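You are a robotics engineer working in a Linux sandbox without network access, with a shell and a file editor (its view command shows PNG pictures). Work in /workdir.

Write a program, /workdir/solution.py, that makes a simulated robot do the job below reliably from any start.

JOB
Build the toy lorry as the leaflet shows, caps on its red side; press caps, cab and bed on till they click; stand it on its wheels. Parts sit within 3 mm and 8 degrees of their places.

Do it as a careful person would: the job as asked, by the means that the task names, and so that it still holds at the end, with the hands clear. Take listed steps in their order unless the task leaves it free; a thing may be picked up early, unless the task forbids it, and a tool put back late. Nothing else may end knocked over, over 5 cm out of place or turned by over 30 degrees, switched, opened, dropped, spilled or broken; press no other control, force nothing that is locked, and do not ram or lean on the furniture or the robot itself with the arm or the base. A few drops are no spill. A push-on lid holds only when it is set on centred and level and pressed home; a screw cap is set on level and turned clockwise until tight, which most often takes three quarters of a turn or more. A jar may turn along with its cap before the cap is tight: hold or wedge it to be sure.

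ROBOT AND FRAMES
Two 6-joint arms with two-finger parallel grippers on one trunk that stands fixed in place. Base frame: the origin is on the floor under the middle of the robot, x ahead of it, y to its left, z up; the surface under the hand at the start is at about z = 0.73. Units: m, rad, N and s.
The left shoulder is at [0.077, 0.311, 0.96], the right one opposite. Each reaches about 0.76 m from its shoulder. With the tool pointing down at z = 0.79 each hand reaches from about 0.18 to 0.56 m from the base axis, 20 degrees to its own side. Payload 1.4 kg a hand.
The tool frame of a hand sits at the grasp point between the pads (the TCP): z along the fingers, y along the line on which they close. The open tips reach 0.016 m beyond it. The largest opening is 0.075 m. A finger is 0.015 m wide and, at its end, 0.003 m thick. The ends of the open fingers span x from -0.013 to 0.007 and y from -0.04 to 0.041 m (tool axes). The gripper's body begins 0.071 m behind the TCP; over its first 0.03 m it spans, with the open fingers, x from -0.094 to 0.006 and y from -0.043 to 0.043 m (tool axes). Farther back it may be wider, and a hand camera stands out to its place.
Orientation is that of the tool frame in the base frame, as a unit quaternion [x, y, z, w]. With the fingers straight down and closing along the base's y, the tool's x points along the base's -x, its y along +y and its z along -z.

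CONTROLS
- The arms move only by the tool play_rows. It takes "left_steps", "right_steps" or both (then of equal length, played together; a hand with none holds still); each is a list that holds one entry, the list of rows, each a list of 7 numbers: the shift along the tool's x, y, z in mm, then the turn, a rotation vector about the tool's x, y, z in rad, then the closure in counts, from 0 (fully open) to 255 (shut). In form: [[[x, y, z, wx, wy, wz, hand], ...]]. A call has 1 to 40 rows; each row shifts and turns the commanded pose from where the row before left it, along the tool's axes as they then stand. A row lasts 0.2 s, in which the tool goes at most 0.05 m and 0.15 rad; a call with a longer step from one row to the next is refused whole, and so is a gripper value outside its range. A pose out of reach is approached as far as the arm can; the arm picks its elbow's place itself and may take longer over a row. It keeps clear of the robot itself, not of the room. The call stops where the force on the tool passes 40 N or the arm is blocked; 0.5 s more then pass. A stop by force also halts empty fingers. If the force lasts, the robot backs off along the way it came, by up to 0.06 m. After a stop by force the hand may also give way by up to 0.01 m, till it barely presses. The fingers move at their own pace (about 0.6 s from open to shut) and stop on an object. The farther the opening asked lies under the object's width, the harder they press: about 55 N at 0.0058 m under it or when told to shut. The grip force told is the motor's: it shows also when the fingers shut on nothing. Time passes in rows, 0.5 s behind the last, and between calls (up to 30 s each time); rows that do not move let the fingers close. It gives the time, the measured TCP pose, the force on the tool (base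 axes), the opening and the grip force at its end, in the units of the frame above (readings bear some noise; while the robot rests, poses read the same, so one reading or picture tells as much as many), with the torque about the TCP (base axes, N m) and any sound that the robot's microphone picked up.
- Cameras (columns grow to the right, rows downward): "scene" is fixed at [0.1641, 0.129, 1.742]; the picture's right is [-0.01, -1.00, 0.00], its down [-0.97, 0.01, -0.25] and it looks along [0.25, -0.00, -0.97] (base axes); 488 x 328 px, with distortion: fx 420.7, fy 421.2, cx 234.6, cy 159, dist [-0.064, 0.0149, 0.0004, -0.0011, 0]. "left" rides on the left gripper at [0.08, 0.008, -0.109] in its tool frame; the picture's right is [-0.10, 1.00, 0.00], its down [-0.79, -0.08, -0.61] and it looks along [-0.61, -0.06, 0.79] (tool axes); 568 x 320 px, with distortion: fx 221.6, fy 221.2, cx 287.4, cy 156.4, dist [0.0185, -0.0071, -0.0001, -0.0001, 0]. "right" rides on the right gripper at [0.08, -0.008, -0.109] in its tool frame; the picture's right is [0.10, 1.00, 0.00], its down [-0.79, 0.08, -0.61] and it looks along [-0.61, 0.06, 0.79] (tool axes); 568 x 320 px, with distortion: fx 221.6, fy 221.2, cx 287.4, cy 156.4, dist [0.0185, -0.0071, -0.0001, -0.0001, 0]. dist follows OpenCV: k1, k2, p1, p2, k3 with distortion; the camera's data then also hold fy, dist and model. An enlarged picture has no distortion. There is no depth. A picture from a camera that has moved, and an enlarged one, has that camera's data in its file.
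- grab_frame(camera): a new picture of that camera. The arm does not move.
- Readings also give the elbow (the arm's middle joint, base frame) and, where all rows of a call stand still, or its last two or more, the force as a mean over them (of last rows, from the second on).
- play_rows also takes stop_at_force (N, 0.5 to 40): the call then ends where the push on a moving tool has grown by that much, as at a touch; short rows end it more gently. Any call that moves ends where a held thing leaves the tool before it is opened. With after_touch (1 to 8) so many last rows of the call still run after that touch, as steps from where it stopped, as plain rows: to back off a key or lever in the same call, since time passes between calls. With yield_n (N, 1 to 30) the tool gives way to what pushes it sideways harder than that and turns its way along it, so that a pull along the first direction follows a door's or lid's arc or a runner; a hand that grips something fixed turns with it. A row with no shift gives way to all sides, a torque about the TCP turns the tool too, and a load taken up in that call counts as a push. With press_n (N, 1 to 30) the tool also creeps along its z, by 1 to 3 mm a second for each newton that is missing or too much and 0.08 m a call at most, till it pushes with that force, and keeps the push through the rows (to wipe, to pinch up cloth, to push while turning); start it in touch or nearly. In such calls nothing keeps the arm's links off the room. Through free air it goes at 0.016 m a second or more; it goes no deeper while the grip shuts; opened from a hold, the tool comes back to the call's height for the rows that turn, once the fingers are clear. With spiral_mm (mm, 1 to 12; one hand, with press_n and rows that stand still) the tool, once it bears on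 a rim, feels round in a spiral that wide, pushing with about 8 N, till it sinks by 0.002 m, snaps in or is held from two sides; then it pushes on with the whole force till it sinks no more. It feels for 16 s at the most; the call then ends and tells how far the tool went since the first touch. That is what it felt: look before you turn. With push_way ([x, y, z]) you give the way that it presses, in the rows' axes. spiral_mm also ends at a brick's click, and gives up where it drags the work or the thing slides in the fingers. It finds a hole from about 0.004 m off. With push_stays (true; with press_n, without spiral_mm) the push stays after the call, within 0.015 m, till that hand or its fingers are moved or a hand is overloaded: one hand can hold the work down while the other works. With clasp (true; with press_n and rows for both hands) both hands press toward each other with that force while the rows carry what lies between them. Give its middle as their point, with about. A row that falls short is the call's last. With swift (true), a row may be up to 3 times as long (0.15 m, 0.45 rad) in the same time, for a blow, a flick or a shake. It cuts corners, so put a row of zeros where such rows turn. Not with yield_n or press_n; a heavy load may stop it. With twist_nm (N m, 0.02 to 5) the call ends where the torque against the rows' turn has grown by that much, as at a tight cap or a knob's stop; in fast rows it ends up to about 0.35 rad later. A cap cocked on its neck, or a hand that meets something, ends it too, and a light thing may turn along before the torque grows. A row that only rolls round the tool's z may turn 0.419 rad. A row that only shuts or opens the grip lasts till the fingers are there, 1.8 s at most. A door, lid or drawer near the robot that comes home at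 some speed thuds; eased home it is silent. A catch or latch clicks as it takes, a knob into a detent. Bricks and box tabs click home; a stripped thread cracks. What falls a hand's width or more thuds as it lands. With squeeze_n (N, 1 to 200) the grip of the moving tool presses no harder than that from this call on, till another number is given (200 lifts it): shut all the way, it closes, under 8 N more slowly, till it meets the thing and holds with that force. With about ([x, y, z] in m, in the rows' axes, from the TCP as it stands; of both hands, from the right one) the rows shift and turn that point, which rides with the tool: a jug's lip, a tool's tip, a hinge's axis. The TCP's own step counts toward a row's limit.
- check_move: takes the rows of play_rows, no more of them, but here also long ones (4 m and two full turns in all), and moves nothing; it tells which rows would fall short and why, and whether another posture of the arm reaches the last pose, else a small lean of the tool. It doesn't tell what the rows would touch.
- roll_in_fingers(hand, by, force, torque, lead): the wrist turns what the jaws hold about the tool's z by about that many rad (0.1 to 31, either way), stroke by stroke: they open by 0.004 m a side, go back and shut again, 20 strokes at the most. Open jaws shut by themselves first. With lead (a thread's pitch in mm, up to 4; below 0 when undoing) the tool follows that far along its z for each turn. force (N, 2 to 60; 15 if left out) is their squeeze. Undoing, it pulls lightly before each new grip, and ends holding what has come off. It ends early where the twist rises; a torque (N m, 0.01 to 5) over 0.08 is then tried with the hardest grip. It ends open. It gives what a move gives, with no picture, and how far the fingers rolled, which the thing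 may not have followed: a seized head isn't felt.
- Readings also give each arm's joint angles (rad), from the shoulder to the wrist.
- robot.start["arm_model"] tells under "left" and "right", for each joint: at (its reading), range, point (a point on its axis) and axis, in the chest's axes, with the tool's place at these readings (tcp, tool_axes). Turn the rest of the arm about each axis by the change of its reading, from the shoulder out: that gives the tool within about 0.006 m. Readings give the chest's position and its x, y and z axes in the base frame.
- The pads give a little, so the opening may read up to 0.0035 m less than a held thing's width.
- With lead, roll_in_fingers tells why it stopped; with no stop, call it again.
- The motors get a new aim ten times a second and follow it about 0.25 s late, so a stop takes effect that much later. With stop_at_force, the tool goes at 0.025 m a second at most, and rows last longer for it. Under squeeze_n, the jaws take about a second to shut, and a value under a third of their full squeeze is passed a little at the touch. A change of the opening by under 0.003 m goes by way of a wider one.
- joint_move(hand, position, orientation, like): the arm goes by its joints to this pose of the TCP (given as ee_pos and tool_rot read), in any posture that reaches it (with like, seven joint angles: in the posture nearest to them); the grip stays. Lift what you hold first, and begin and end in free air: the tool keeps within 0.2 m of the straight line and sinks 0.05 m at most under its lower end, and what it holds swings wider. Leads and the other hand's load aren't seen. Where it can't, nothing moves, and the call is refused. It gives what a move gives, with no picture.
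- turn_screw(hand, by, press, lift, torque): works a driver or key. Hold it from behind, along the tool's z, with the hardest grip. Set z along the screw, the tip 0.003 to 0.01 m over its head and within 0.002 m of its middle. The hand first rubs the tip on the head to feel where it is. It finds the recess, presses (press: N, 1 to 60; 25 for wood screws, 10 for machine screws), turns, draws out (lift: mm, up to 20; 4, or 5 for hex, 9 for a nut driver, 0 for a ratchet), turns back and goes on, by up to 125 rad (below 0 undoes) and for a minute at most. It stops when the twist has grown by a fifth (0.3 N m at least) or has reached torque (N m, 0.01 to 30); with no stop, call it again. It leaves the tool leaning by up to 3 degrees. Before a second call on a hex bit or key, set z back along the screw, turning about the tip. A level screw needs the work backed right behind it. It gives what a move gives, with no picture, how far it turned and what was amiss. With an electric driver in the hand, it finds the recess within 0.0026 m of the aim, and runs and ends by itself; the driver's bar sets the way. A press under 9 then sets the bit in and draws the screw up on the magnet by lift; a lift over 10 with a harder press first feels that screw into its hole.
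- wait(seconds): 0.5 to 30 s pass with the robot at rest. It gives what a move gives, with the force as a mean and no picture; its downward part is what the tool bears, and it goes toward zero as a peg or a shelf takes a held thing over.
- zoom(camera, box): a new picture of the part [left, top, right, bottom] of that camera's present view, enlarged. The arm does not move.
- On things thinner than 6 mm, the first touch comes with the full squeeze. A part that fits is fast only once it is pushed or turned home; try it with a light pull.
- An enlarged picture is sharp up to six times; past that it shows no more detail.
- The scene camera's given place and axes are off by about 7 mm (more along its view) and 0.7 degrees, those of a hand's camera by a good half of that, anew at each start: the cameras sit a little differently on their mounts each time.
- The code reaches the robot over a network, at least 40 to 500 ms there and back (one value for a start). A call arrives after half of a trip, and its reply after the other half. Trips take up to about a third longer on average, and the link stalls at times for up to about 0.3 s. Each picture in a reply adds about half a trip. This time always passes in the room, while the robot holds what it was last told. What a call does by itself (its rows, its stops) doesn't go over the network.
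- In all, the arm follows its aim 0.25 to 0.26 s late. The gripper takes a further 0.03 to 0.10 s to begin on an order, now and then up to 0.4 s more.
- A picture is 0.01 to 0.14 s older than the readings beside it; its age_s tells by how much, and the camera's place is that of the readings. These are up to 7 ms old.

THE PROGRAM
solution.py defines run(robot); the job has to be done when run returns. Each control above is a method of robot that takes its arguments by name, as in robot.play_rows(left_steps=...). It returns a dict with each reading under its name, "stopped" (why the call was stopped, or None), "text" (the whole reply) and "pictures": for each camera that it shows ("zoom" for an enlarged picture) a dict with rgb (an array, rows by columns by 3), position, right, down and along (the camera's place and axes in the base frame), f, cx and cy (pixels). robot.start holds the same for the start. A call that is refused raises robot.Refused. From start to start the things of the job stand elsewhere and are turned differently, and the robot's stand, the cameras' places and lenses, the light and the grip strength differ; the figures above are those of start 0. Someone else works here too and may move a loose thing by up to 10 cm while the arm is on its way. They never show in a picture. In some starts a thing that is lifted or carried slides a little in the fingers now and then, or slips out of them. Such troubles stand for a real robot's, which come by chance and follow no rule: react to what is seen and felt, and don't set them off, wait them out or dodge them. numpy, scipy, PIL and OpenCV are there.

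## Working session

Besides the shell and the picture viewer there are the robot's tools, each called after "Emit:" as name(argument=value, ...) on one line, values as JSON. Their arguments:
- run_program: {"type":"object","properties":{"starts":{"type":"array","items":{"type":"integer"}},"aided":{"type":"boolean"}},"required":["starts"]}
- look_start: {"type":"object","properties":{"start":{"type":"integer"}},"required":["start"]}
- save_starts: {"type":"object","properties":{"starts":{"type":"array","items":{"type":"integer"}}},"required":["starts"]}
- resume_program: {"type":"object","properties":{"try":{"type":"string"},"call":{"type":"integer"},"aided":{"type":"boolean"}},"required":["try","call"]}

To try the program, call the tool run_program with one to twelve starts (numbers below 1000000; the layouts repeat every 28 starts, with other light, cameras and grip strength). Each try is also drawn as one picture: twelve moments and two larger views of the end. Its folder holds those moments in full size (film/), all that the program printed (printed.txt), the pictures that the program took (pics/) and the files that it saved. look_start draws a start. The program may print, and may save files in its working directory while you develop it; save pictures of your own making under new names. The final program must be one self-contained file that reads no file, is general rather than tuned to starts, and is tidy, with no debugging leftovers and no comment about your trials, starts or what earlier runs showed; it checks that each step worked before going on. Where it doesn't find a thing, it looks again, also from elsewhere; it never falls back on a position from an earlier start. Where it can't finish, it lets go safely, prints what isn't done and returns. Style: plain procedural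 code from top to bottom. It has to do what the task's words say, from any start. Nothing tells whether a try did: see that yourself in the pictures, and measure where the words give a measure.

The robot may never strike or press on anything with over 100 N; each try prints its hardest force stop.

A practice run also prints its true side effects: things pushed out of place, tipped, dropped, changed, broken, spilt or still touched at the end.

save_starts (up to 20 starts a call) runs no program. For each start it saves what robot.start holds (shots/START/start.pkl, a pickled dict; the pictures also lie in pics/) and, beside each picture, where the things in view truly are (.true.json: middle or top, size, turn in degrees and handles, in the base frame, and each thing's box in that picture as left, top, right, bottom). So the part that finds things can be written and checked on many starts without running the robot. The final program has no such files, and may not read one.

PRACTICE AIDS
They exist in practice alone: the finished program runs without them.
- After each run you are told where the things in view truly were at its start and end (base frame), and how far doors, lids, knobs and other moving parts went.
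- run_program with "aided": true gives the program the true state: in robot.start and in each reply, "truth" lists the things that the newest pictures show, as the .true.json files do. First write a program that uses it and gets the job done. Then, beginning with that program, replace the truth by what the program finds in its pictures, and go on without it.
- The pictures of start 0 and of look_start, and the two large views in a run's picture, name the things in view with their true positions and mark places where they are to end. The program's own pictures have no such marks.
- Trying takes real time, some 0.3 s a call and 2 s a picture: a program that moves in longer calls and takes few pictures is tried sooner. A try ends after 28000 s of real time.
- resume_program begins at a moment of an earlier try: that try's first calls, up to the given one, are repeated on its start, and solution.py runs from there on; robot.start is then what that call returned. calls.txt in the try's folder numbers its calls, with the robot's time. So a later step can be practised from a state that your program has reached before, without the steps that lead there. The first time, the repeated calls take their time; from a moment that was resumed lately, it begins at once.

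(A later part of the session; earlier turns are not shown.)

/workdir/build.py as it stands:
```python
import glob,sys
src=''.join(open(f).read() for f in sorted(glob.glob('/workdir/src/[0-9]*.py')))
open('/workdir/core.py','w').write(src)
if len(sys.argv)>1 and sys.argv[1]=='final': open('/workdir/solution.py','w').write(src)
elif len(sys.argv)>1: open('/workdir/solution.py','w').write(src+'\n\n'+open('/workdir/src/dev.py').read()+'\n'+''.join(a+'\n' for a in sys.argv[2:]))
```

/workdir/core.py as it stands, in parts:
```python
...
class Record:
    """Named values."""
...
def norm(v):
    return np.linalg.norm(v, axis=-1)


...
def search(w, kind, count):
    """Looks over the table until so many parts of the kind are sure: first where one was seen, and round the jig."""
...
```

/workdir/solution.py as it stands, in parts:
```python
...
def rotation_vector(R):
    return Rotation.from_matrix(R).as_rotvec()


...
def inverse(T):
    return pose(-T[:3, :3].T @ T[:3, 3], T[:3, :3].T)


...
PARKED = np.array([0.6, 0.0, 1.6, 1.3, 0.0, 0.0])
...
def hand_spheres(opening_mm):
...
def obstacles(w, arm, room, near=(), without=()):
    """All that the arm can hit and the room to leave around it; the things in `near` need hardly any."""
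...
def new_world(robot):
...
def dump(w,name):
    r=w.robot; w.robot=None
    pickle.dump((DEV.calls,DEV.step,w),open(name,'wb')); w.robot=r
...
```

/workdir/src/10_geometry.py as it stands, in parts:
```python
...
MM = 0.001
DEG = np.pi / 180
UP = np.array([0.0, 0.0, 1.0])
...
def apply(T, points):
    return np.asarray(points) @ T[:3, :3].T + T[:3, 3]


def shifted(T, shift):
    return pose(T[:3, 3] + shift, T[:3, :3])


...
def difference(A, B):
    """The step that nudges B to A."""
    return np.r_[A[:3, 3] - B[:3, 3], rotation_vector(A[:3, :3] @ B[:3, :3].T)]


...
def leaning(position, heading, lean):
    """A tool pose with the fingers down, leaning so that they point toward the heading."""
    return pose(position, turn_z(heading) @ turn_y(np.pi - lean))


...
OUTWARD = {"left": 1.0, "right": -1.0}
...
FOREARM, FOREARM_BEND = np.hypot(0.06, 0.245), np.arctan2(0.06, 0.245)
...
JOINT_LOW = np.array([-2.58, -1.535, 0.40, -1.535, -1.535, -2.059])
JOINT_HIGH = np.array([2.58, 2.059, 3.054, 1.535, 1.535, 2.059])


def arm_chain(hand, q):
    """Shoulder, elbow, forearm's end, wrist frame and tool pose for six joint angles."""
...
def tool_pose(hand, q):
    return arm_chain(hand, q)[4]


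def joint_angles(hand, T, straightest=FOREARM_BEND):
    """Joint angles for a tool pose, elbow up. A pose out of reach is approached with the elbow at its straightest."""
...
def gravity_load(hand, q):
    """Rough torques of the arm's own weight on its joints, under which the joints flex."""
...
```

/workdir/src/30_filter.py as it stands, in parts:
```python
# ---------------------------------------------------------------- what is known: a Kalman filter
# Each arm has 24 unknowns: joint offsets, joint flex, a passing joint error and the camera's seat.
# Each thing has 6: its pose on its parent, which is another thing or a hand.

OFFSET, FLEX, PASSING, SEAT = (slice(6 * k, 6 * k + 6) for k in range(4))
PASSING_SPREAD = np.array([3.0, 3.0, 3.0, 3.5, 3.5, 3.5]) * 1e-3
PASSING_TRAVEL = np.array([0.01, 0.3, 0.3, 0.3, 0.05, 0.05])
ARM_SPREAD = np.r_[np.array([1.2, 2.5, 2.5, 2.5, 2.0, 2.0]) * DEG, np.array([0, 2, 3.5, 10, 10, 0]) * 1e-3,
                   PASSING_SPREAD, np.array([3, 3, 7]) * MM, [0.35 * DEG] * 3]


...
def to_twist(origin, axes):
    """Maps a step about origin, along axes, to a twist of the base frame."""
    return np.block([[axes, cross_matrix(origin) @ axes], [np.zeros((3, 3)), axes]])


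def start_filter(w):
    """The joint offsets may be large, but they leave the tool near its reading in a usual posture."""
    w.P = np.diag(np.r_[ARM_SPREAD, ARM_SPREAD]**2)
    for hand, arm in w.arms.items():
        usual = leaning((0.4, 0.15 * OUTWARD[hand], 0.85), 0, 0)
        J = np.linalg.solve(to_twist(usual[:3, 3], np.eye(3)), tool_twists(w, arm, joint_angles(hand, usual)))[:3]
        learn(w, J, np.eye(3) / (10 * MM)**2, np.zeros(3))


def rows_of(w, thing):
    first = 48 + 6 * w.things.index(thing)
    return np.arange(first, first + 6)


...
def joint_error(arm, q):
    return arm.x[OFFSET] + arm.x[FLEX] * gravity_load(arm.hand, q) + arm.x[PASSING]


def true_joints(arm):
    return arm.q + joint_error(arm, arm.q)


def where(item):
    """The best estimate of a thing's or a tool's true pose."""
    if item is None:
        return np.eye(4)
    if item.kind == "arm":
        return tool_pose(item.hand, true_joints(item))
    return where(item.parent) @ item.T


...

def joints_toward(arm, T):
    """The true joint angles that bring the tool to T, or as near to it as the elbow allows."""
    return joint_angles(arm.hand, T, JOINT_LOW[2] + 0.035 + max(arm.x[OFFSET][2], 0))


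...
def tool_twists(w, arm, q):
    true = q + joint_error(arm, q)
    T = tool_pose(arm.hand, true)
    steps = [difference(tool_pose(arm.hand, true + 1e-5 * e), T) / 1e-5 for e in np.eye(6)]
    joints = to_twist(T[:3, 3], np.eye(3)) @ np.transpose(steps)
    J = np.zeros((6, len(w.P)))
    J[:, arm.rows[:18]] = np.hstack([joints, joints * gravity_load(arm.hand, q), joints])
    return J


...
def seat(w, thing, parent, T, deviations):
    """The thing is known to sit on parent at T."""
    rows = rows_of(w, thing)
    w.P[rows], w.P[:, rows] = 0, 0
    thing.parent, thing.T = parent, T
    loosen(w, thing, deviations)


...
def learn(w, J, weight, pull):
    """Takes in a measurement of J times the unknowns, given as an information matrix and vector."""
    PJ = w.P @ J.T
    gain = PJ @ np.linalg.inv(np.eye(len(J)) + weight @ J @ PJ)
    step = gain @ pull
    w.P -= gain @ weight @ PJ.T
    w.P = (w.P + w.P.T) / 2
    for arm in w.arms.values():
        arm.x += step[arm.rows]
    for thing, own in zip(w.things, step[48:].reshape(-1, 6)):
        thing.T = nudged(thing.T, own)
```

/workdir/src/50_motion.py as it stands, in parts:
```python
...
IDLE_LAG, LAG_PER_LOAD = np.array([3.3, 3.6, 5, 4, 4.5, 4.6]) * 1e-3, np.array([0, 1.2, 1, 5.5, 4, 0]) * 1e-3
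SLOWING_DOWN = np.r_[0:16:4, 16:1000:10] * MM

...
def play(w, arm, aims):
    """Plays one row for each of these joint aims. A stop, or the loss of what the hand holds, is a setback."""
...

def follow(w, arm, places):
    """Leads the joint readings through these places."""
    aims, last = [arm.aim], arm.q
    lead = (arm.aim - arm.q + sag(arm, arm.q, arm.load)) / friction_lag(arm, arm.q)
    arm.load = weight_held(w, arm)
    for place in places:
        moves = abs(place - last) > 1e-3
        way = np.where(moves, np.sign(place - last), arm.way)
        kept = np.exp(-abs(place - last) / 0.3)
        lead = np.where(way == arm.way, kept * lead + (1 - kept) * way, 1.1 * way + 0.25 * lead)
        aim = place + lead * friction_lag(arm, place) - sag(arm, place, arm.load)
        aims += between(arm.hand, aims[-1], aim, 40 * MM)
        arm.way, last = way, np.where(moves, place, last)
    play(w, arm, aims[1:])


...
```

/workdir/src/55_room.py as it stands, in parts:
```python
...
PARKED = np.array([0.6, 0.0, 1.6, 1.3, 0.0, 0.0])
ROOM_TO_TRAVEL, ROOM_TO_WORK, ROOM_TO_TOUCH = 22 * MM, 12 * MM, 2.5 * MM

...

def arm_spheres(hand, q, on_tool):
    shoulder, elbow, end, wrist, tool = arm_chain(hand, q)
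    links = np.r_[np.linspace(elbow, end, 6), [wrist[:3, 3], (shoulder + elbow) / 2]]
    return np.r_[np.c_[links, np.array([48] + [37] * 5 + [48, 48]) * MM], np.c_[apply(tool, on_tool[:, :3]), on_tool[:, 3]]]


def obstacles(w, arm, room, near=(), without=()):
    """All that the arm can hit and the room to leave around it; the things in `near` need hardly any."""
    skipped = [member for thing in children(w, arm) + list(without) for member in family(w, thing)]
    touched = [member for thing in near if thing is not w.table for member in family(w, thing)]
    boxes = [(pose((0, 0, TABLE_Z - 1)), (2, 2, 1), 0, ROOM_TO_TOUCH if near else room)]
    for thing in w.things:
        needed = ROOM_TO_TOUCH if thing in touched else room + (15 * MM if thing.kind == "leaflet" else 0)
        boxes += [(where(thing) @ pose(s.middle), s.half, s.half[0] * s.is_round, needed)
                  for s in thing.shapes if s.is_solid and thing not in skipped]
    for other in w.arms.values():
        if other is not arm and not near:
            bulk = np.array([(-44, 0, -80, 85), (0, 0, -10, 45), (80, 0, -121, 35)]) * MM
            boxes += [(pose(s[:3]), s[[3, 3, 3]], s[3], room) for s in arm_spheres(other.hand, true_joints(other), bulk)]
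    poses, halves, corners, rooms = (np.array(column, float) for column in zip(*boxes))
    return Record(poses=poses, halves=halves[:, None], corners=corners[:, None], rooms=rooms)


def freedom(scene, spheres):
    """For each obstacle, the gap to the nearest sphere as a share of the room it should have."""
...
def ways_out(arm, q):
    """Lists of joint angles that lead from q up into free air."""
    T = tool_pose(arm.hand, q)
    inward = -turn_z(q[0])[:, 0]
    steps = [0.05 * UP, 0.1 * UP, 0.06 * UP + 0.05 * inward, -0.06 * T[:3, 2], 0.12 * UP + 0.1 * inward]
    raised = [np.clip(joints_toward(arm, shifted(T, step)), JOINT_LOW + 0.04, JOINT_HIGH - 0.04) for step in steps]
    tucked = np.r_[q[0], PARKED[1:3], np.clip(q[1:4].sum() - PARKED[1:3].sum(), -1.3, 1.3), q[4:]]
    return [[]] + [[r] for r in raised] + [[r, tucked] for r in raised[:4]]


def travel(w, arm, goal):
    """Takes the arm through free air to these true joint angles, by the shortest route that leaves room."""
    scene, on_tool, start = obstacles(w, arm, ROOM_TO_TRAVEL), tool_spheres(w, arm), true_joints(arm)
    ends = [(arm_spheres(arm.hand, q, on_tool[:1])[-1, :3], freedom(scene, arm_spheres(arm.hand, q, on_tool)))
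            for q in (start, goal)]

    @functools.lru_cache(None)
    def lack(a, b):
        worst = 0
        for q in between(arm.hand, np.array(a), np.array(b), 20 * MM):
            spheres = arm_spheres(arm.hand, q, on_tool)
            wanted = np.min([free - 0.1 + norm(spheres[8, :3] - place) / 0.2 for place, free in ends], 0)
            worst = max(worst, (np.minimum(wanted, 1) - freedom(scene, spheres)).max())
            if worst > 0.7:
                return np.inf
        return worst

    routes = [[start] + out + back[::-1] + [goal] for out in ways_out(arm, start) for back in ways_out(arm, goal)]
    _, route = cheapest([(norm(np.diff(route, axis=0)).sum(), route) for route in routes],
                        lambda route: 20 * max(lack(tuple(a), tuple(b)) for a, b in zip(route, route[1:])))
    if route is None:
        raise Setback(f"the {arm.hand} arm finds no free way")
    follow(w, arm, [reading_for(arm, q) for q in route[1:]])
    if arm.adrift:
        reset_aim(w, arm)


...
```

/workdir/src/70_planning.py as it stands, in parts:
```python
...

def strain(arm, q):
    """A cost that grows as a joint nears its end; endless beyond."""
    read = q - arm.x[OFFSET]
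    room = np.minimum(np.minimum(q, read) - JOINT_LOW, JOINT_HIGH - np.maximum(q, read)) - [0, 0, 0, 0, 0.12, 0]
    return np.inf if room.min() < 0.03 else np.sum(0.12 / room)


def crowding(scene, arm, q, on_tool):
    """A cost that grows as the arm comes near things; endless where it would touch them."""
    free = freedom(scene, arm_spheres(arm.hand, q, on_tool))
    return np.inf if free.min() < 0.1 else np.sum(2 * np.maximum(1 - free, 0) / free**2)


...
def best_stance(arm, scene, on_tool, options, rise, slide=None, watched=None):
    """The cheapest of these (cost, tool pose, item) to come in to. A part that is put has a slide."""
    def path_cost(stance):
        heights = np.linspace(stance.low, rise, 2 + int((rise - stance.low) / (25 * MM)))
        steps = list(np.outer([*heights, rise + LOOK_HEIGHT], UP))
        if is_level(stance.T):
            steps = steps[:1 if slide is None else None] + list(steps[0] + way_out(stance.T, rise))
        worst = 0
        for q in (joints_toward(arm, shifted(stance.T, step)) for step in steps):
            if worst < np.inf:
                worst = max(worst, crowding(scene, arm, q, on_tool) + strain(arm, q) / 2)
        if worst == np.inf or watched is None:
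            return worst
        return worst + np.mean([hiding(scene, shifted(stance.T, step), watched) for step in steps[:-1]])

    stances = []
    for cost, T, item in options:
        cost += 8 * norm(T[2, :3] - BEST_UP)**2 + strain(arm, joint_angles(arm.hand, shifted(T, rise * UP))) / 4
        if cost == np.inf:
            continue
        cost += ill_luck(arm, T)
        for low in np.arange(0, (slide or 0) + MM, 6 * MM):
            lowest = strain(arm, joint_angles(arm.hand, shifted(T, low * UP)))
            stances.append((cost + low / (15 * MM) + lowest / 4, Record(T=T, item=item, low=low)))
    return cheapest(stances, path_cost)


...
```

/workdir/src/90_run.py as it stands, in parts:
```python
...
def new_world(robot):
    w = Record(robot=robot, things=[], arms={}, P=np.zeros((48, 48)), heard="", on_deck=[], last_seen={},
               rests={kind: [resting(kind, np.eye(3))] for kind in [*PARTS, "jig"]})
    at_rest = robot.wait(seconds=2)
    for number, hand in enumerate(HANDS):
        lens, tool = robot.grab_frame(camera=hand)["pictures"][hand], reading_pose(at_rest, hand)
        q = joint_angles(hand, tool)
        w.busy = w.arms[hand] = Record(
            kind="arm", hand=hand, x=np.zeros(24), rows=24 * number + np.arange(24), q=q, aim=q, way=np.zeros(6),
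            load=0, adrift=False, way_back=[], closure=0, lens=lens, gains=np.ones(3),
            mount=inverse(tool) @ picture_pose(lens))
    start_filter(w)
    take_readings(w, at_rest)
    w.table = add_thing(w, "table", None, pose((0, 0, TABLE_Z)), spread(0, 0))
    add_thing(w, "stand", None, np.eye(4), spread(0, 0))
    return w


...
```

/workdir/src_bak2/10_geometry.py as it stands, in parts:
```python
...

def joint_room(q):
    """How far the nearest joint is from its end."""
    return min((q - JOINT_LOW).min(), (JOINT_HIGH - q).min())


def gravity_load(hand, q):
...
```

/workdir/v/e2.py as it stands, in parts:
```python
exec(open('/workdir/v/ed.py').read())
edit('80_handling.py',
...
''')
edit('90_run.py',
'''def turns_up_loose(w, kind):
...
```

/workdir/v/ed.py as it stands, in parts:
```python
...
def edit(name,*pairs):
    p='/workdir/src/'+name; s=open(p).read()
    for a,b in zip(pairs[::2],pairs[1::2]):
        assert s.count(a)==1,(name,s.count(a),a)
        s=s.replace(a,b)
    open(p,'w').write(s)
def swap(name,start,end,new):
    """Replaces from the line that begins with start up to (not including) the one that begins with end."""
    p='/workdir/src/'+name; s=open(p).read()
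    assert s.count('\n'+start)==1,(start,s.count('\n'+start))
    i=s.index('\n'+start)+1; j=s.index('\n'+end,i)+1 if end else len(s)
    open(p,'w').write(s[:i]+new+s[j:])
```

```bash
cd /workdir && rm -rf src_bak6 && cp -r src src_bak6 && cat > v/e1.py <<'EOF'
exec(open('/workdir/v/ed.py').read())
edit('30_filter.py',
'''# Each arm has 24 unknowns: joint offsets, joint flex, a passing joint error and the camera's seat.
''','''# Each arm has 27 unknowns: joint offsets, joint flex, a passing joint error, the camera's seat and a shift of its base.
''',
'''OFFSET, FLEX, PASSING, SEAT = (slice(6 * k, 6 * k + 6) for k in range(4))
''','''PER_ARM = 27
OFFSET, FLEX, PASSING, SEAT, SHIFT = (slice(first, first + 6) for first in range(0, PER_ARM, 6))
USUAL_FLEX = np.array([0, 1.3, 0, 9.5, 2, 0]) * 1e-3
''',
'''ARM_SPREAD = np.r_[np.array([1.2, 2.5, 2.5, 2.5, 2.0, 2.0]) * DEG, np.array([0, 2, 3.5, 10, 10, 0]) * 1e-3,
                   PASSING_SPREAD, np.array([3, 3, 7]) * MM, [0.35 * DEG] * 3]
''','''ARM_SPREAD = np.r_[np.array([0.9, 1.2, 1.4, 3, 2, 2.6]) * DEG, np.array([0, 1.2, 2.5, 6, 6, 0]) * 1e-3,
                   PASSING_SPREAD, np.array([3, 3, 7]) * MM, [0.35 * DEG] * 3, [40 * MM] * 3]
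''',
'''    first = 48 + 6 * w.things.index(thing)''','''    first = 2 * PER_ARM + 6 * w.things.index(thing)''',
'''step[48:]''','''step[2 * PER_ARM:]''',
'''def where(item):''','''def tool_at(arm, true):
    """Where the tool truly is at these true joint angles."""
    return shifted(tool_pose(arm.hand, true), arm.x[SHIFT])


def give(arm, true):
    """How far the joints have to bend to make up for the shift of the base."""
    return joint_angles(arm.hand, tool_at(arm, true)) - true


def where(item):''',
'''        return tool_pose(item.hand, true_joints(item))''','''        return tool_at(item, true_joints(item))''',
'''    return joint_angles(arm.hand, T, JOINT_LOW[2] + 0.035 + max(arm.x[OFFSET][2], 0))
''','''    T = tool_pose(arm.hand, joint_angles(arm.hand, T, STRAIGHTEST))
    return joint_angles(arm.hand, shifted(T, -arm.x[SHIFT]), STRAIGHTEST + max(arm.x[OFFSET][2], 0))
''',
'''    T = tool_pose(arm.hand, true)
    steps = [difference(tool_pose(arm.hand, true + 1e-5 * e), T) / 1e-5 for e in np.eye(6)]
''','''    T = tool_at(arm, true)
    steps = [difference(tool_at(arm, true + 1e-5 * e), T) / 1e-5 for e in np.eye(6)]
''',
'''joints * gravity_load(arm.hand, q), joints])
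''','''joints * gravity_load(arm.hand, q), joints])
    J[:3, arm.rows[SHIFT]] = np.eye(3)
''')
swap('30_filter.py','def start_filter','def rows_of','''def start_filter(w):
    """The errors of an arm may be large, but they leave the tool at its reading in front of the shoulder."""
    w.P = np.diag(np.r_[ARM_SPREAD, ARM_SPREAD]**2)
    for hand, arm in w.arms.items():
        arm.x[FLEX] = USUAL_FLEX
        point, weight = np.array([0.46, 0.305 * OUTWARD[hand], 0.92]), np.eye(3) / (2 * MM)**2
        q = joint_angles(hand, leaning(point, 0, 0))
        J = np.linalg.solve(to_twist(point, np.eye(3)), tool_twists(w, arm, q))[:3]
        learn(w, J, weight, weight @ (point - tool_at(arm, q + joint_error(arm, q))[:3, 3]))


''')
edit('10_geometry.py','''JOINT_HIGH = np.array([2.58, 2.059, 3.054, 1.535, 1.535, 2.059])
''','''JOINT_HIGH = np.array([2.58, 2.059, 3.054, 1.535, 1.535, 2.059])
STRAIGHTEST = JOINT_LOW[2] + 0.035
''')
edit('90_run.py','P=np.zeros((48, 48)), ','',
'''kind="arm", hand=hand, x=np.zeros(24), rows=24 * number + np.arange(24), q=q, aim=q, way=np.zeros(6),
            load=0,''','''kind="arm", hand=hand, x=np.zeros(PER_ARM), rows=PER_ARM * number + np.arange(PER_ARM), q=q, aim=q,
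            way=np.zeros(6), load=0,''',
'''adrift=False, way_back=[], closure=0, lens=lens, gains=np.ones(3),
            mount''','''adrift=False, way_back=[], closure=0, lens=lens, gains=np.ones(3),
            mount''')
swap('55_room.py','def arm_spheres','def obstacles','''def arm_spheres(arm, q, on_tool):
    shoulder, elbow, end, wrist, tool = arm_chain(arm.hand, q)
    links = np.r_[np.linspace(elbow, end, 6), [wrist[:3, 3], (shoulder + elbow) / 2]]
    centres = np.r_[links, apply(tool, on_tool[:, :3])] + arm.x[SHIFT]
    return np.c_[centres, np.r_[LINK_RADII, on_tool[:, 3]]]


''')
edit('55_room.py','''ROOM_TO_TRAVEL, ROOM_TO_WORK''','''LINK_RADII = np.array([48] + [37] * 5 + [48, 48]) * MM
ROOM_TO_TRAVEL, ROOM_TO_WORK''',
'arm_spheres(other.hand,','arm_spheres(other,',
'''    T = tool_pose(arm.hand, q)
    inward''','''    T = tool_at(arm, q)
    inward''',
'''[(arm_spheres(arm.hand, q, on_tool[:1])[-1, :3], freedom(scene, arm_spheres(arm.hand, q, on_tool)))
            for q in (start, goal)]''','''[(arm_spheres(arm, q, on_tool)[8, :3], freedom(scene, arm_spheres(arm, q, on_tool))) for q in (start, goal)]''',
'''spheres = arm_spheres(arm.hand, q, on_tool)''','''spheres = arm_spheres(arm, q, on_tool)''')
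edit('70_planning.py','arm_spheres(arm.hand, q, on_tool)','arm_spheres(arm, q, on_tool)',
'''    read = q - arm.x[OFFSET]
    room = np.minimum(np.minimum(q, read) - JOINT_LOW, JOINT_HIGH - np.maximum(q, read)) - [0, 0, 0, 0, 0.12, 0]
    return np.inf if room.min() < 0.03 else np.sum(0.12 / room)
''','''    room = joint_room(q - arm.x[OFFSET])
    if room.min() >= 0.03:
        room = np.minimum(room, joint_room(q + give(arm, q)))
    return np.inf if room.min() < 0.03 else np.sum(0.12 / room)
''','''def strain(arm, q):''','''def joint_room(q):
    return np.minimum(q - JOINT_LOW, JOINT_HIGH - q) - [0, 0, 0, 0, 0.12, 0]


def strain(arm, q):''',
'''strain(arm, joint_angles(arm.hand, shifted(T, rise * UP))) / 4''','''strain(arm, joints_at(arm, shifted(T, rise * UP))) / 4''',
'''strain(arm, joint_angles(arm.hand, shifted(T, low * UP)))''','''strain(arm, joints_at(arm, shifted(T, low * UP)))''')
edit('30_filter.py','''def joints_toward(arm, T):''','''def joints_at(arm, T, straightest=FOREARM_BEND):
    return joint_angles(arm.hand, shifted(T, -arm.x[SHIFT]), straightest)


def joints_toward(arm, T):''',
'''    return joint_angles(arm.hand, shifted(T, -arm.x[SHIFT]), STRAIGHTEST + max(arm.x[OFFSET][2], 0))
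''','''    return joints_at(arm, T, STRAIGHTEST + max(arm.x[OFFSET][2], 0))
''')
edit('50_motion.py','''    play(w, arm, aims[1:])
''','''    play(w, arm, paced(arm, aims))
''','''def follow(w, arm, places):''','''def paced(arm, aims):
    """The aims after the first, with more rows where the joints' give changes fast, for it follows slowly and late."""
    gives = [give(arm, aim + arm.x[OFFSET]) for aim in aims]
    rows, behind = [], 0
    for a, b, change in zip(aims, aims[1:], abs(np.diff(gives, axis=0)).max(1)):
        count = 1 + int(change / GIVE_PER_ROW)
        rows += list(np.linspace(a, b, 1 + count)[1:])
        behind = 0.7**count * behind + change
    return rows + [aims[-1]] * min(int(behind / GIVE_PER_ROW), 8)


def follow(w, arm, places):''','''SLOWING_DOWN =''','''GIVE_PER_ROW = 0.025
SLOWING_DOWN =''')
EOF
python3 v/e1.py && grep -n "arm_spheres\|joint_angles\|48\b\|24\b" src/[0-9]*.py | grep -v "^src/20" ; tail -30 src/90_run.py | head -20; cat t_plan.py
```

```text
src/10_geometry.py:127:def joint_angles(hand, T, straightest=FOREARM_BEND):
src/30_filter.py:41:        q = joint_angles(hand, leaning(point, 0, 0))
src/30_filter.py:99:    return joint_angles(arm.hand, tool_at(arm, true)) - true
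src/30_filter.py:125:    return joint_angles(arm.hand, shifted(T, -arm.x[SHIFT]), straightest)
src/30_filter.py:130:    T = tool_pose(arm.hand, joint_angles(arm.hand, T, STRAIGHTEST))
src/50_motion.py:30:        note_joints(w, arm, joint_angles(hand, reading_pose(reply, hand)))
src/55_room.py:7:LINK_RADII = np.array([48] + [37] * 5 + [48, 48]) * MM
src/55_room.py:31:            points = s.points[::1 + len(s.points) // 24] if s.is_round else s.middle + np.array(list(grid))
src/55_room.py:41:def arm_spheres(arm, q, on_tool):
src/55_room.py:60:            boxes += [(pose(s[:3]), s[[3, 3, 3]], s[3], room) for s in arm_spheres(other, true_joints(other), bulk)]
src/55_room.py:87:    ends = [(arm_spheres(arm, q, on_tool)[8, :3], freedom(scene, arm_spheres(arm, q, on_tool))) for q in (start, goal)]
src/55_room.py:93:            spheres = arm_spheres(arm, q, on_tool)
src/60_looking.py:20:        span = size * np.clip(max((high - low + 24) / size), 0.2, 1)
src/60_looking.py:26:    note_joints(w, arm, joint_angles(arm.hand, picture_pose(shot) @ inverse(arm.mount)))
src/65_survey.py:6:FIRST_LOOKS = [(12, NEAR_LOOK, 0), (-22, NEAR_LOOK, 0)] + [(swing, FAR_LOOK, 0) for swing in (-55, -28, -2, 24)]
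src/65_survey.py:104:    tips = np.array([(7, y, z) for y in (-55, 55) for z in (24, -30)]) * MM
src/70_planning.py:37:        listed += [(at, upright, width, MAKESHIFT) for at in ((-24, 0, 42), (24, 0, 22))]
src/70_planning.py:41:        listed += [((48, y, 26), across, 4, MAKESHIFT) for y in (-6, 6)]
src/70_planning.py:104:    free = freedom(scene, arm_spheres(arm, q, on_tool))
src/70_planning.py:110:    cone = np.linspace((*point, 2 * MM), (*apply(T, CAMERA_ON_TOOL), 12 * MM), 24)
src/90_run.py:189:        q = joint_angles(hand, tool)


def new_world(robot):
    w = Record(robot=robot, things=[], arms={}, heard="", on_deck=[], last_seen={},
               rests={kind: [resting(kind, np.eye(3))] for kind in [*PARTS, "jig"]})
    at_rest = robot.wait(seconds=2)
    for number, hand in enumerate(HANDS):
        lens, tool = robot.grab_frame(camera=hand)["pictures"][hand], reading_pose(at_rest, hand)
        q = joint_angles(hand, tool)
        w.busy = w.arms[hand] = Record(
            kind="arm", hand=hand, x=np.zeros(PER_ARM), rows=PER_ARM * number + np.arange(PER_ARM), q=q, aim=q,
            way=np.zeros(6), load=0, adrift=False, way_back=[], closure=0, lens=lens, gains=np.ones(3),
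            mount=inverse(tool) @ picture_pose(lens))
    start_filter(w)
    take_readings(w, at_rest)
    w.table = add_thing(w, "table", None, pose((0, 0, TABLE_Z)), spread(0, 0))
    add_thing(w, "stand", None, np.eye(4), spread(0, 0))
    return w


from t_off import *
import time
def truth_world(s):
    w=Record(things=[],arms={},P=np.zeros((48,48)),busy=None,variety=0,dice=np.random.default_rng(0),on_deck=[],last_seen={},rests={k:[resting(k,np.eye(3))] for k in PARTS})
    for k,h in enumerate(HANDS):
        w.busy=w.arms[h]=Record(kind='arm',hand=h,x=np.zeros(24),rows=np.arange(24)+24*k,q=PARKED*[OUTWARD[h],1,1,1,1,1],opening=0.0,failed=[])
    start_filter(w); w.table=add_thing(w,'table',None,pose((0,0,.73)),spread(0,0)); add_thing(w,'stand',None,np.eye(4),spread(0,0))
    T=truth(s); ax=[t for t in T if t['name']=='steel axle']; c=np.mean([t['centre'] for t in ax],0)
    w.jig=add_thing(w,'jig',w.table,pose((c[0],c[1],0),turn_z(ax[0]['yaw']*DEG)),spread(0,0))
    w.axles=[add_thing(w,'axle',w.jig,pose((x*AXLE_X,0,JIG_TOP)),spread(0,0)) for x in (-1,1)]
    add_thing(w,'leaflet',w.table,w.jig.T@pose((0,0.15,0),turn_x(LEAFLET_SLOPE)),spread(0,0))
    for t in T:
        k=NAMES.get(t['name'])
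        if k and k!='axle': add_thing(w,k,w.table,pose((*t['centre'][:2],0),turn_z(t['yaw']*DEG)),spread(0,0)).__dict__.update(direction=99,seen=9)
    for p in {1:[(0.175,0.348)],5:[(0.533,0.026)],6:[(0.532,0.074)]}.get(s,[]): add_thing(w,'spacer',w.table,pose((*p,0)),spread(0,0)).seen=9
    w.bench=ConvexHull(np.vstack([corners_of(t,where(t)) for t in children(w,w.table) if t.kind!='leaflet'])[:,:2]).equations
    return w
OUT=[]
def fake_carry(w,m):
    c,st=plan_pick(m.arm,m.thing,m.grip,scene_at(w,m.arm,m.thing)); c2,s2=plan_put(m.arm,m.place,m.grip,obstacles(w,m.arm,ROOM_TO_WORK,[base_of(w,m.place.parent)],[m.thing]))
    OUT.append('%s%s:%s%.0f%s/l%.0f'%(m.thing.kind[:3],'>T(%.2f,%.2f)'%tuple(s2.item[:2,3]) if m.place.parent is w.table else '',m.arm.hand[0].upper(),m.cost,'w' if m.grip.cost>=4 else '',np.arccos(-st.T[2,2])/DEG))
    w.busy=m.arm; seat(w,m.thing,m.place.parent,s2.item,spread(0,0))
    if m.place.parent is not w.table: w.brought=s2.item; w.heard='snap'
core.carry_out=fake_carry; core.look_for=lambda w,t:True; core.search=lambda *a:None; core.measure_all=core.picture=lambda *a:None
if __name__=='__main__':
  for s in [int(a) for a in sys.argv[1:]] or range(14):
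    w=truth_world(s); t0=time.time(); OUT.clear()
    for name,step,*d in leaflet_steps()[1:]:
        w.brought,w.heard=None,''
        try: step(w,*d)
        except Setback as e: OUT.append('-' if 'to be seen' in str(e) else 'FAIL(%s)'%e)
    print(s,' '.join(OUT),'%.0fs'%(time.time()-t0),flush=True)
```

```bash
cd /workdir && sed -i 's/x=np.zeros(24),rows=np.arange(24)+24\*k/x=np.zeros(27),rows=np.arange(27)+27*k/' t_plan.py && python3 build.py dev && (OMP_NUM_THREADS=1 timeout 500 python3 t_plan.py 1 8 & OMP_NUM_THREADS=1 timeout 500 python3 t_plan.py 23 24; wait); grep -h -B3 -A12 "robot's body" runs/031_start24/texts.txt | head -60
```

```text
23 spa>T(0.38,0.00):L19w/l22 whe:L3/l20 whe:L3/l20 spa:L2/l20 spa:R3/l30 cha:R18/l10 spa:L2/l20 spa:L2/l20 whe:L1/l20 whe:L2/l20 cap:L2/l20 cap:L2/l20 - - - 54s
1 spa>T(0.38,-0.02):L32w/l25 spa>T(0.32,0.03):L26w/l28 whe:L5/l40 whe:L3/l20 spa:L2/l20 spa:L2/l20 cha:R21/l0 spa:L2/l20 spa:L1/l20 whe:L1/l20 whe:L1/l20 cap:L1/l20 cap:R2/l20 - - - 82s
24 whe:R3/l20 whe:R3/l20 spa:R2/l30 spa:L3/l30 cha>T(0.32,0.05):L32/l20 cha:L21/l10 spa:L1/l20 spa:R8/l20 whe:L2/l20 whe:L3/l30 cap:R2/l20 cap:R1/l20 - - - 48s
8 whe>T(0.42,0.00):L44w/l53 whe:L5/l45 whe:R6/l45 spa:L6/l45 spa:R7/l45 cha:R18/l20 spa:L6/l45 spa:L9/l54 whe:L6/l45 whe:L11/l50 cap:L6/l45 cap:R6/l45 - - - 35s
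left_grip_force: 0.0
left_joint angles: [1.152, 0.93, 0.0, 1.986, -1.349, 2.709, -1.518]
left_elbow: [0.154, 0.088, 1.1179]
left hand out of reach, approached as far as the arm can: row 29 (row 29: the arm would meet the robot's body; short by 0.01 m and 0.0 rad)
right_ee_pos: [0.2808, -0.4611, 1.0278]
right_tool_rot: [0.281, 0.956, -0.018, 0.085]
right_contact_force: [1.0, -1.4, 0.0]
right_moment: [-0.05, -0.01, -0.03]
right_width: 0.0223
right_grip_force: 0.0
right_joint angles: [-0.635, 0.028, 0.0, 1.59, 1.349, 1.546, -0.063]
right_elbow: [0.0821, -0.316, 1.2239]
left joints allow a turn about the tool's z of: [0.0, -2.618]
chest position: [-0.0001, 0.0001, 0.9601]
chest axes: [[1.0, 0.0, 0.0], [0.0, 1.0, 0.0], [0.0, 0.0, 1.0]]
423 play_rows {} t: 584.5
--
left_grip_force: 0.0
left_joint angles: [1.152, 0.935, 0.0, 1.981, -1.349, 2.709, -1.518]
left_elbow: [0.155, 0.088, 1.117]
left hand out of reach, approached as far as the arm can: row 1 (row 1: the arm would meet the robot's body; short by 0.004 m and 0.0 rad)
right_ee_pos: [0.2807, -0.461, 1.0278]
right_tool_rot: [0.281, 0.956, -0.018, 0.085]
right_contact_force: [1.3, -0.5, 1.5]
right_moment: [-0.02, -0.02, 0.0]
right_width: 0.0223
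right_grip_force: 0.1
right_joint angles: [-0.635, 0.028, 0.0, 1.59, 1.349, 1.546, -0.063]
right_elbow: [0.0821, -0.316, 1.2239]
left joints allow a turn about the tool's z of: [0.0, -2.618]
chest position: [-0.0001, 0.0001, 0.9601]
chest axes: [[1.0, 0.0, 0.0], [0.0, 1.0, 0.0], [0.0, 0.0, 1.0]]
425 play_rows {} t: 586.1
--
left_grip_force: 0.0
left_joint angles: [1.152, 0.935, 0.0, 1.979, -1.349, 2.709, -1.518]
left_elbow: [0.155, 0.088, 1.117]
left hand out of reach, approached as far as the arm can: row 2 (row 2: the arm would meet the robot's body; short by 0.004 m and 0.0 rad)
right_ee_pos: [0.2806, -0.461, 1.0277]
right_tool_rot: [0.281, 0.956, -0.018, 0.085]
right_contact_force: [0.4, -1.1, 1.0]
right_moment: [-0.06, 0.01, -0.03]
right_width: 0.0223
right_grip_force: 0.0
right_joint angles: [-0.635, 0.028, 0.0, 1.592, 1.349, 1.546, -0.063]
right_elbow: [0.0821, -0.316, 1.2239]
left joints allow a turn about the tool's z of: [0.0, -2.618]
chest position: [-0.0001, 0.0001, 0.9601]
chest axes: [[1.0, 0.0, 0.0], [0.0, 1.0, 0.0], [0.0, 0.0, 1.0]]
427 play_rows {} t: 589.7
```

```bash
cd /workdir && cat > v/probe3.py <<'EOF'
def run(robot):
    w=new_world(robot); rng=np.random.default_rng(int(robot.start['left_ee_pos'][0]*1e4)); out=[]
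    arm=w.arms['left']; arm.x[:]=0; arm.opening=0.075
    scene=obstacles(w,arm,1.0,()); on=hand_spheres(75)
    T0=tool_pose('left',arm.q)
    def rows(Ts):
        st=[inverse(a)@b for a,b in zip([T0]+Ts,Ts)]
        return [[*(s[:3,3]/MM).tolist(),*rotation_vector(s[:3,:3]).tolist(),0] for s in st]
    while len(out)<500:
        q=rng.uniform(JOINT_LOW+0.1,JOINT_HIGH-0.1); T=tool_pose('left',q)
        if not (0.74<T[2,3]<0.95 and 0.17<T[0,3]<0.6 and T[2,2]<0.1 and abs(T[1,3])<0.5): continue
        sp=arm_spheres(arm,q,on); fr=freedom(scene,sp)
        if fr[0]<0.005 or not -0.01<fr[1:3].min()<0.07: continue
        qs=[PARKED*0+np.r_[q[0]*0.5,0.3,1.3,0.8,q[4]*0.5,q[5]*0.5]]
        up=joint_angles('left',shifted(T,(0.04,0,0.12)))
        if (up<JOINT_LOW).any() or (up>JOINT_HIGH).any(): continue
        r=robot.check_move(left_steps=[rows([tool_pose('left',qs[0]),shifted(T,(0.04,0,0.12)),T])])
        out.append((q,r['text']))
        if len(out)<12: print(fr[1:3],r['text'])
    pickle.dump(out,open('body.pkl','wb'))
EOF
python3 build.py dev && cat v/probe3.py >> solution.py
```

```text
(no output)
```

Emit:
run_program(starts=[24,3])

```text
start 24: the program ran to its end; ended at 77 s after 503 calls; force stops 0; side effects: none; picture: runs/034_start24/film.png
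truly, at the start (base frame, m): lorry chassis middle [0.345, -0.043, 0.742], turned -102.0 degrees; steel axle middle [0.45, 0.015, 0.799], turned -90.0 degrees; toy wheel middle [0.246, 0.316, 0.737], turned 146.0 degrees; short spacer middle [0.198, -0.168, 0.737], turned 164.0 degrees; toy wheel middle [0.244, -0.022, 0.737], turned -13.0 degrees; short spacer middle [0.521, 0.185, 0.737], turned -78.0 degrees; steel axle middle [0.45, -0.095, 0.799], turned -90.0 degrees; toy wheel middle [0.398, 0.265, 0.737], turned -107.0 degrees; short spacer middle [0.412, 0.151, 0.737], turned 75.0 degrees; toy wheel middle [0.354, 0.103, 0.737], turned 159.0 degrees; short spacer middle [0.429, 0.375, 0.737], turned 41.0 degrees; red cap middle [0.415, -0.175, 0.737], turned -127.0 degrees; red cap middle [0.324, -0.318, 0.737], turned -30.0 degrees; lorry cab middle [0.262, -0.334, 0.755], turned 91.0 degrees; load bed middle [0.549, -0.245, 0.744], turned -108.0 degrees
truly, at the end (base frame, m): lorry chassis middle [0.345, -0.043, 0.742], turned -102.0 degrees; steel axle middle [0.45, 0.015, 0.799], turned -90.0 degrees; toy wheel middle [0.246, 0.316, 0.737], turned 146.0 degrees; short spacer middle [0.198, -0.168, 0.737], turned 164.0 degrees; toy wheel middle [0.244, -0.022, 0.737], turned -13.0 degrees; short spacer middle [0.521, 0.185, 0.737], turned -78.0 degrees; steel axle middle [0.45, -0.095, 0.799], turned -90.0 degrees; toy wheel middle [0.398, 0.265, 0.737], turned -107.0 degrees; short spacer middle [0.412, 0.151, 0.737], turned 75.0 degrees; toy wheel middle [0.354, 0.103, 0.737], turned 159.0 degrees; short spacer middle [0.429, 0.375, 0.737], turned 41.0 degrees; red cap middle [0.415, -0.175, 0.737], turned -127.0 degrees; red cap middle [0.324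, -0.318, 0.737], turned -30.0 degrees; lorry cab middle [0.262, -0.334, 0.755], turned 91.0 degrees; load bed middle [0.549, -0.245, 0.744], turned -108.0 degrees
[0.1 0.2] every row is in reach
[0.  0.2] every row is in reach
[0.1 0.1] left hand would fall short: row 3 (row 3: the arm would meet the robot's body; short by 0.062 m and 0.0 rad; no clear posture reaches the last pose from here; it does with the tool turned by [-0.262, 0.401, -0.209] rad about the base axes)
[0.  0.2] every row is in reach
[0.  0.2] every row is in reach
[0.  0.3] every row is in reach
[0.1 0.2] every row is in reach
[-0.   0.3] left hand would fall short: row 3 (row 3: the arm would meet the robot's body; short by 0.013 m and 0.0 rad; no clear posture reaches the last pose from here; it does with the tool turned by [-0.401, 0.017, 0.332] rad about the base axes)
[0.  0.3] every row is in reach
[0.  0.3] every row is in reach
[0.  0.2] every row is in reach

start 3: the program ran to its end; ended at 101 s after 503 calls; force stops 0; side effects: none; picture: runs/034_start3/film.png
truly, at the start (base frame, m): lorry chassis middle [0.364, 0.114, 0.742], turned 80.0 degrees; steel axle middle [0.55, 0.065, 0.799], turned -90.0 degrees; toy wheel middle [0.657, 0.396, 0.737], turned -11.0 degrees; short spacer middle [0.536, 0.226, 0.737], turned 141.0 degrees; toy wheel middle [0.311, -0.018, 0.737], turned 6.0 degrees; short spacer middle [0.369, 0.44, 0.737], turned -149.0 degrees; steel axle middle [0.55, -0.045, 0.799], turned -90.0 degrees; toy wheel middle [0.496, 0.064, 0.737], turned 166.0 degrees; short spacer middle [0.546, 0.18, 0.737], turned -169.0 degrees; toy wheel middle [0.613, 0.036, 0.737], turned 61.0 degrees; short spacer middle [0.506, 0.141, 0.737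], turned 81.0 degrees; red cap middle [0.44, -0.013, 0.737], turned -97.0 degrees; red cap middle [0.431, -0.094, 0.737], turned 154.0 degrees; lorry cab middle [0.59, -0.324, 0.755], turned -8.0 degrees; load bed middle [0.426, -0.182, 0.744], turned 117.0 degrees
truly, at the end (base frame, m): lorry chassis middle [0.364, 0.114, 0.742], turned 80.0 degrees; steel axle middle [0.55, 0.065, 0.799], turned -90.0 degrees; toy wheel middle [0.657, 0.396, 0.737], turned -11.0 degrees; short spacer middle [0.536, 0.226, 0.737], turned 141.0 degrees; toy wheel middle [0.311, -0.018, 0.737], turned 6.0 degrees; short spacer middle [0.369, 0.44, 0.737], turned -149.0 degrees; steel axle middle [0.55, -0.045, 0.799], turned -90.0 degrees; toy wheel middle [0.496, 0.064, 0.737], turned 166.0 degrees; short spacer middle [0.546, 0.18, 0.737], turned -169.0 degrees; toy wheel middle [0.613, 0.036, 0.737], turned 61.0 degrees; short spacer middle [0.506, 0.141, 0.737], turned 81.0 degrees; red cap middle [0.44, -0.013, 0.737], turned -97.0 degrees; red cap middle [0.431, -0.094, 0.737], turned 154.0 degrees; lorry cab middle [0.59, -0.324, 0.755], turned -8.0 degrees; load bed middle [0.426, -0.182, 0.744], turned 117.0 degrees
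[0.  0.2] every row is in reach
[0.  0.1] left hand would fall short: row 3 (row 3: the arm would meet the robot's body; short by 0.028 m and 0.0 rad; no clear posture reaches the last pose from here; it does with the tool turned by [-0.035, -0.262, -0.017] rad about the base axes)
[0.  0.2] every row is in reach
[0.  0.1] left hand would fall short: row 2, 3 (row 2: the arm would meet the robot's body; short by 0.016 m and 0.035 rad; no clear posture reaches the last pose from here)
[0.  0.1] left hand would fall short: row 3 (row 3: the arm would meet the robot's body; short by 0.06 m and 0.0 rad; no clear posture reaches the last pose from here; it does with the tool turned by [0.017, 0.524, 0.0] rad about the base axes)
[0.  0.3] every row is in reach
[0.1 0.3] every row is in reach
[0.  0.2] every row is in reach
[-0.   0.1] left hand would fall short: row 3 (row 3: the arm would meet the robot's body; short by 0.013 m and 0.0 rad; no clear posture reaches the last pose from here; it does with the tool turned by [-0.122, 0.087, -0.209] rad about the base axes)
[0.  0.2] every row is in reach
[0.  0.3] every row is in reach
```

```bash
cd /workdir && cat > v/a_body.py <<'EOF'
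import sys,pickle,re; sys.path.insert(0,'/workdir')
from core import *
np.set_printoptions(precision=0,suppress=True,linewidth=200)
D=sum([pickle.load(open('/workdir/runs/034_start%d/body.pkl'%s,'rb')) for s in (24,3)],[])
arm=Record(hand='left',x=np.zeros(27)); on=hand_spheres(75)
def gaps(q,box):
    sp=arm_spheres(arm,q,on); c,h=np.array(box[0])*MM,np.array(box[1])*MM
    o=abs(sp[:,:3]-c)-h; g=norm(np.maximum(o,0))+np.minimum(o.max(1),0)-sp[:,3]
    return g/MM
plate=((37.5,0,837.5),(127.5,450,27.5))
R=[]
for q,t in D:
    if 'row 1' in t or 'row 2' in t: continue
    bad="robot's body" in t
    if not bad and 'every row' not in t: continue
    g=gaps(q,plate); m=re.search(r'short by ([\d.]+) m',t)
    R.append((g.min(),g.argmin(),bad,float(m[1])*1000 if m else 0,q,g))
print(len(R))
groups={'forearm':range(0,6),'wrist':[6],'fingers':range(8,8+114),'body':range(122,152),'motor':range(152,154),'camera':range(154,156),'bracket':range(156,160)}
print(len(R[0][5]))
for name,ix in groups.items():
    r=[x for x in R if x[1] in ix]
    print(name,len(r))
    for lo in range(-10,70,10):
        b=[x for x in r if lo<=x[0]<lo+10]; print('   gap %d: %d/%d'%(lo,sum(x[2] for x in b),len(b)),np.array([x[3] for x in b if x[2]]))
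pickle.dump(R,open('/workdir/v/body_R.pkl','wb'))
q=np.array([-1.152,0.935,1.98,-1.349,-(2.709-np.pi/2),1.518]); g=gaps(q,plate); print(g.min(),g.argmin(),g[:8])
EOF
python3 v/a_body.py
```

```text
896
160
forearm 37
   gap -10: 1/1 [8.]
   gap 0: 1/1 [14.]
   gap 10: 0/1 []
   gap 20: 0/2 []
   gap 30: 0/3 []
   gap 40: 0/6 []
   gap 50: 0/12 []
   gap 60: 0/11 []
wrist 81
   gap -10: 3/7 [54. 43.  5.]
   gap 0: 0/12 []
   gap 10: 0/11 []
   gap 20: 0/7 []
   gap 30: 0/8 []
   gap 40: 0/16 []
   gap 50: 0/8 []
   gap 60: 0/12 []
fingers 423
   gap -10: 36/67 [ 13.  95.  17.  88.  17.  16.  39.  47.   4.   8.  20.  16.   9.  71.  60.   4.   9.   7.  13. 102.  24.  11.   7.   4.  45.  87.  17.  72.  51. 121.  21.  34.  35.  91.   6.   4.]
   gap 0: 21/59 [ 20.  84. 102.  42.  70.   5. 116.  46.   5.  27.  60.  80.  72.  19.   5.  50.  23. 115.  17.  92.   5.]
   gap 10: 14/58 [ 67. 108.  44. 112.  48.  55.  28.  50.  75.  10.  36.  37.  55.  19.]
   gap 20: 12/56 [ 20.  17.  40. 116.  18.  71.  24.  83.  57.  48.  68.  46.]
   gap 30: 12/66 [19. 49. 54. 51. 24.  9. 19. 62. 38. 36. 49. 82.]
   gap 40: 11/56 [11. 80. 36. 14. 95. 24. 16. 65.  6. 32. 17.]
   gap 50: 5/27 [62. 49. 54. 20. 25.]
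   gap 60: 4/34 [31. 27. 28. 59.]
body 25
   gap -10: 0/3 []
   gap 0: 3/7 [  9.  95. 113.]
   gap 10: 0/5 []
   gap 20: 0/4 []
   gap 30: 0/2 []
   gap 40: 0/3 []
   gap 50: 0/1 []
   gap 60: 0/0 []
motor 4
   gap -10: 0/3 []
   gap 0: 0/0 []
   gap 10: 0/0 []
   gap 20: 0/1 []
   gap 30: 0/0 []
   gap 40: 0/0 []
   gap 50: 0/0 []
   gap 60: 0/0 []
camera 314
   gap -10: 12/39 [  4.  12. 108.  95.   8.  31. 123. 106.   4.  99.   9.  23.]
   gap 0: 6/34 [123.  32.  64.  50. 107. 111.]
   gap 10: 5/37 [124.  82.  83. 118.  63.]
   gap 20: 3/42 [88. 54. 28.]
   gap 30: 3/38 [ 74.  84. 102.]
   gap 40: 7/53 [49. 54. 53. 84. 97. 35. 66.]
   gap 50: 1/37 [92.]
   gap 60: 0/34 []
bracket 10
   gap -10: 2/3 [11. 42.]
   gap 0: 0/2 []
   gap 10: 0/1 []
   gap 20: 0/1 []
   gap 30: 0/1 []
   gap 40: 0/0 []
   gap 50: 0/1 []
   gap 60: 0/1 []
7.444998273424131 5 [204. 170. 125.  81.  39.   7.  23. 125.]
```

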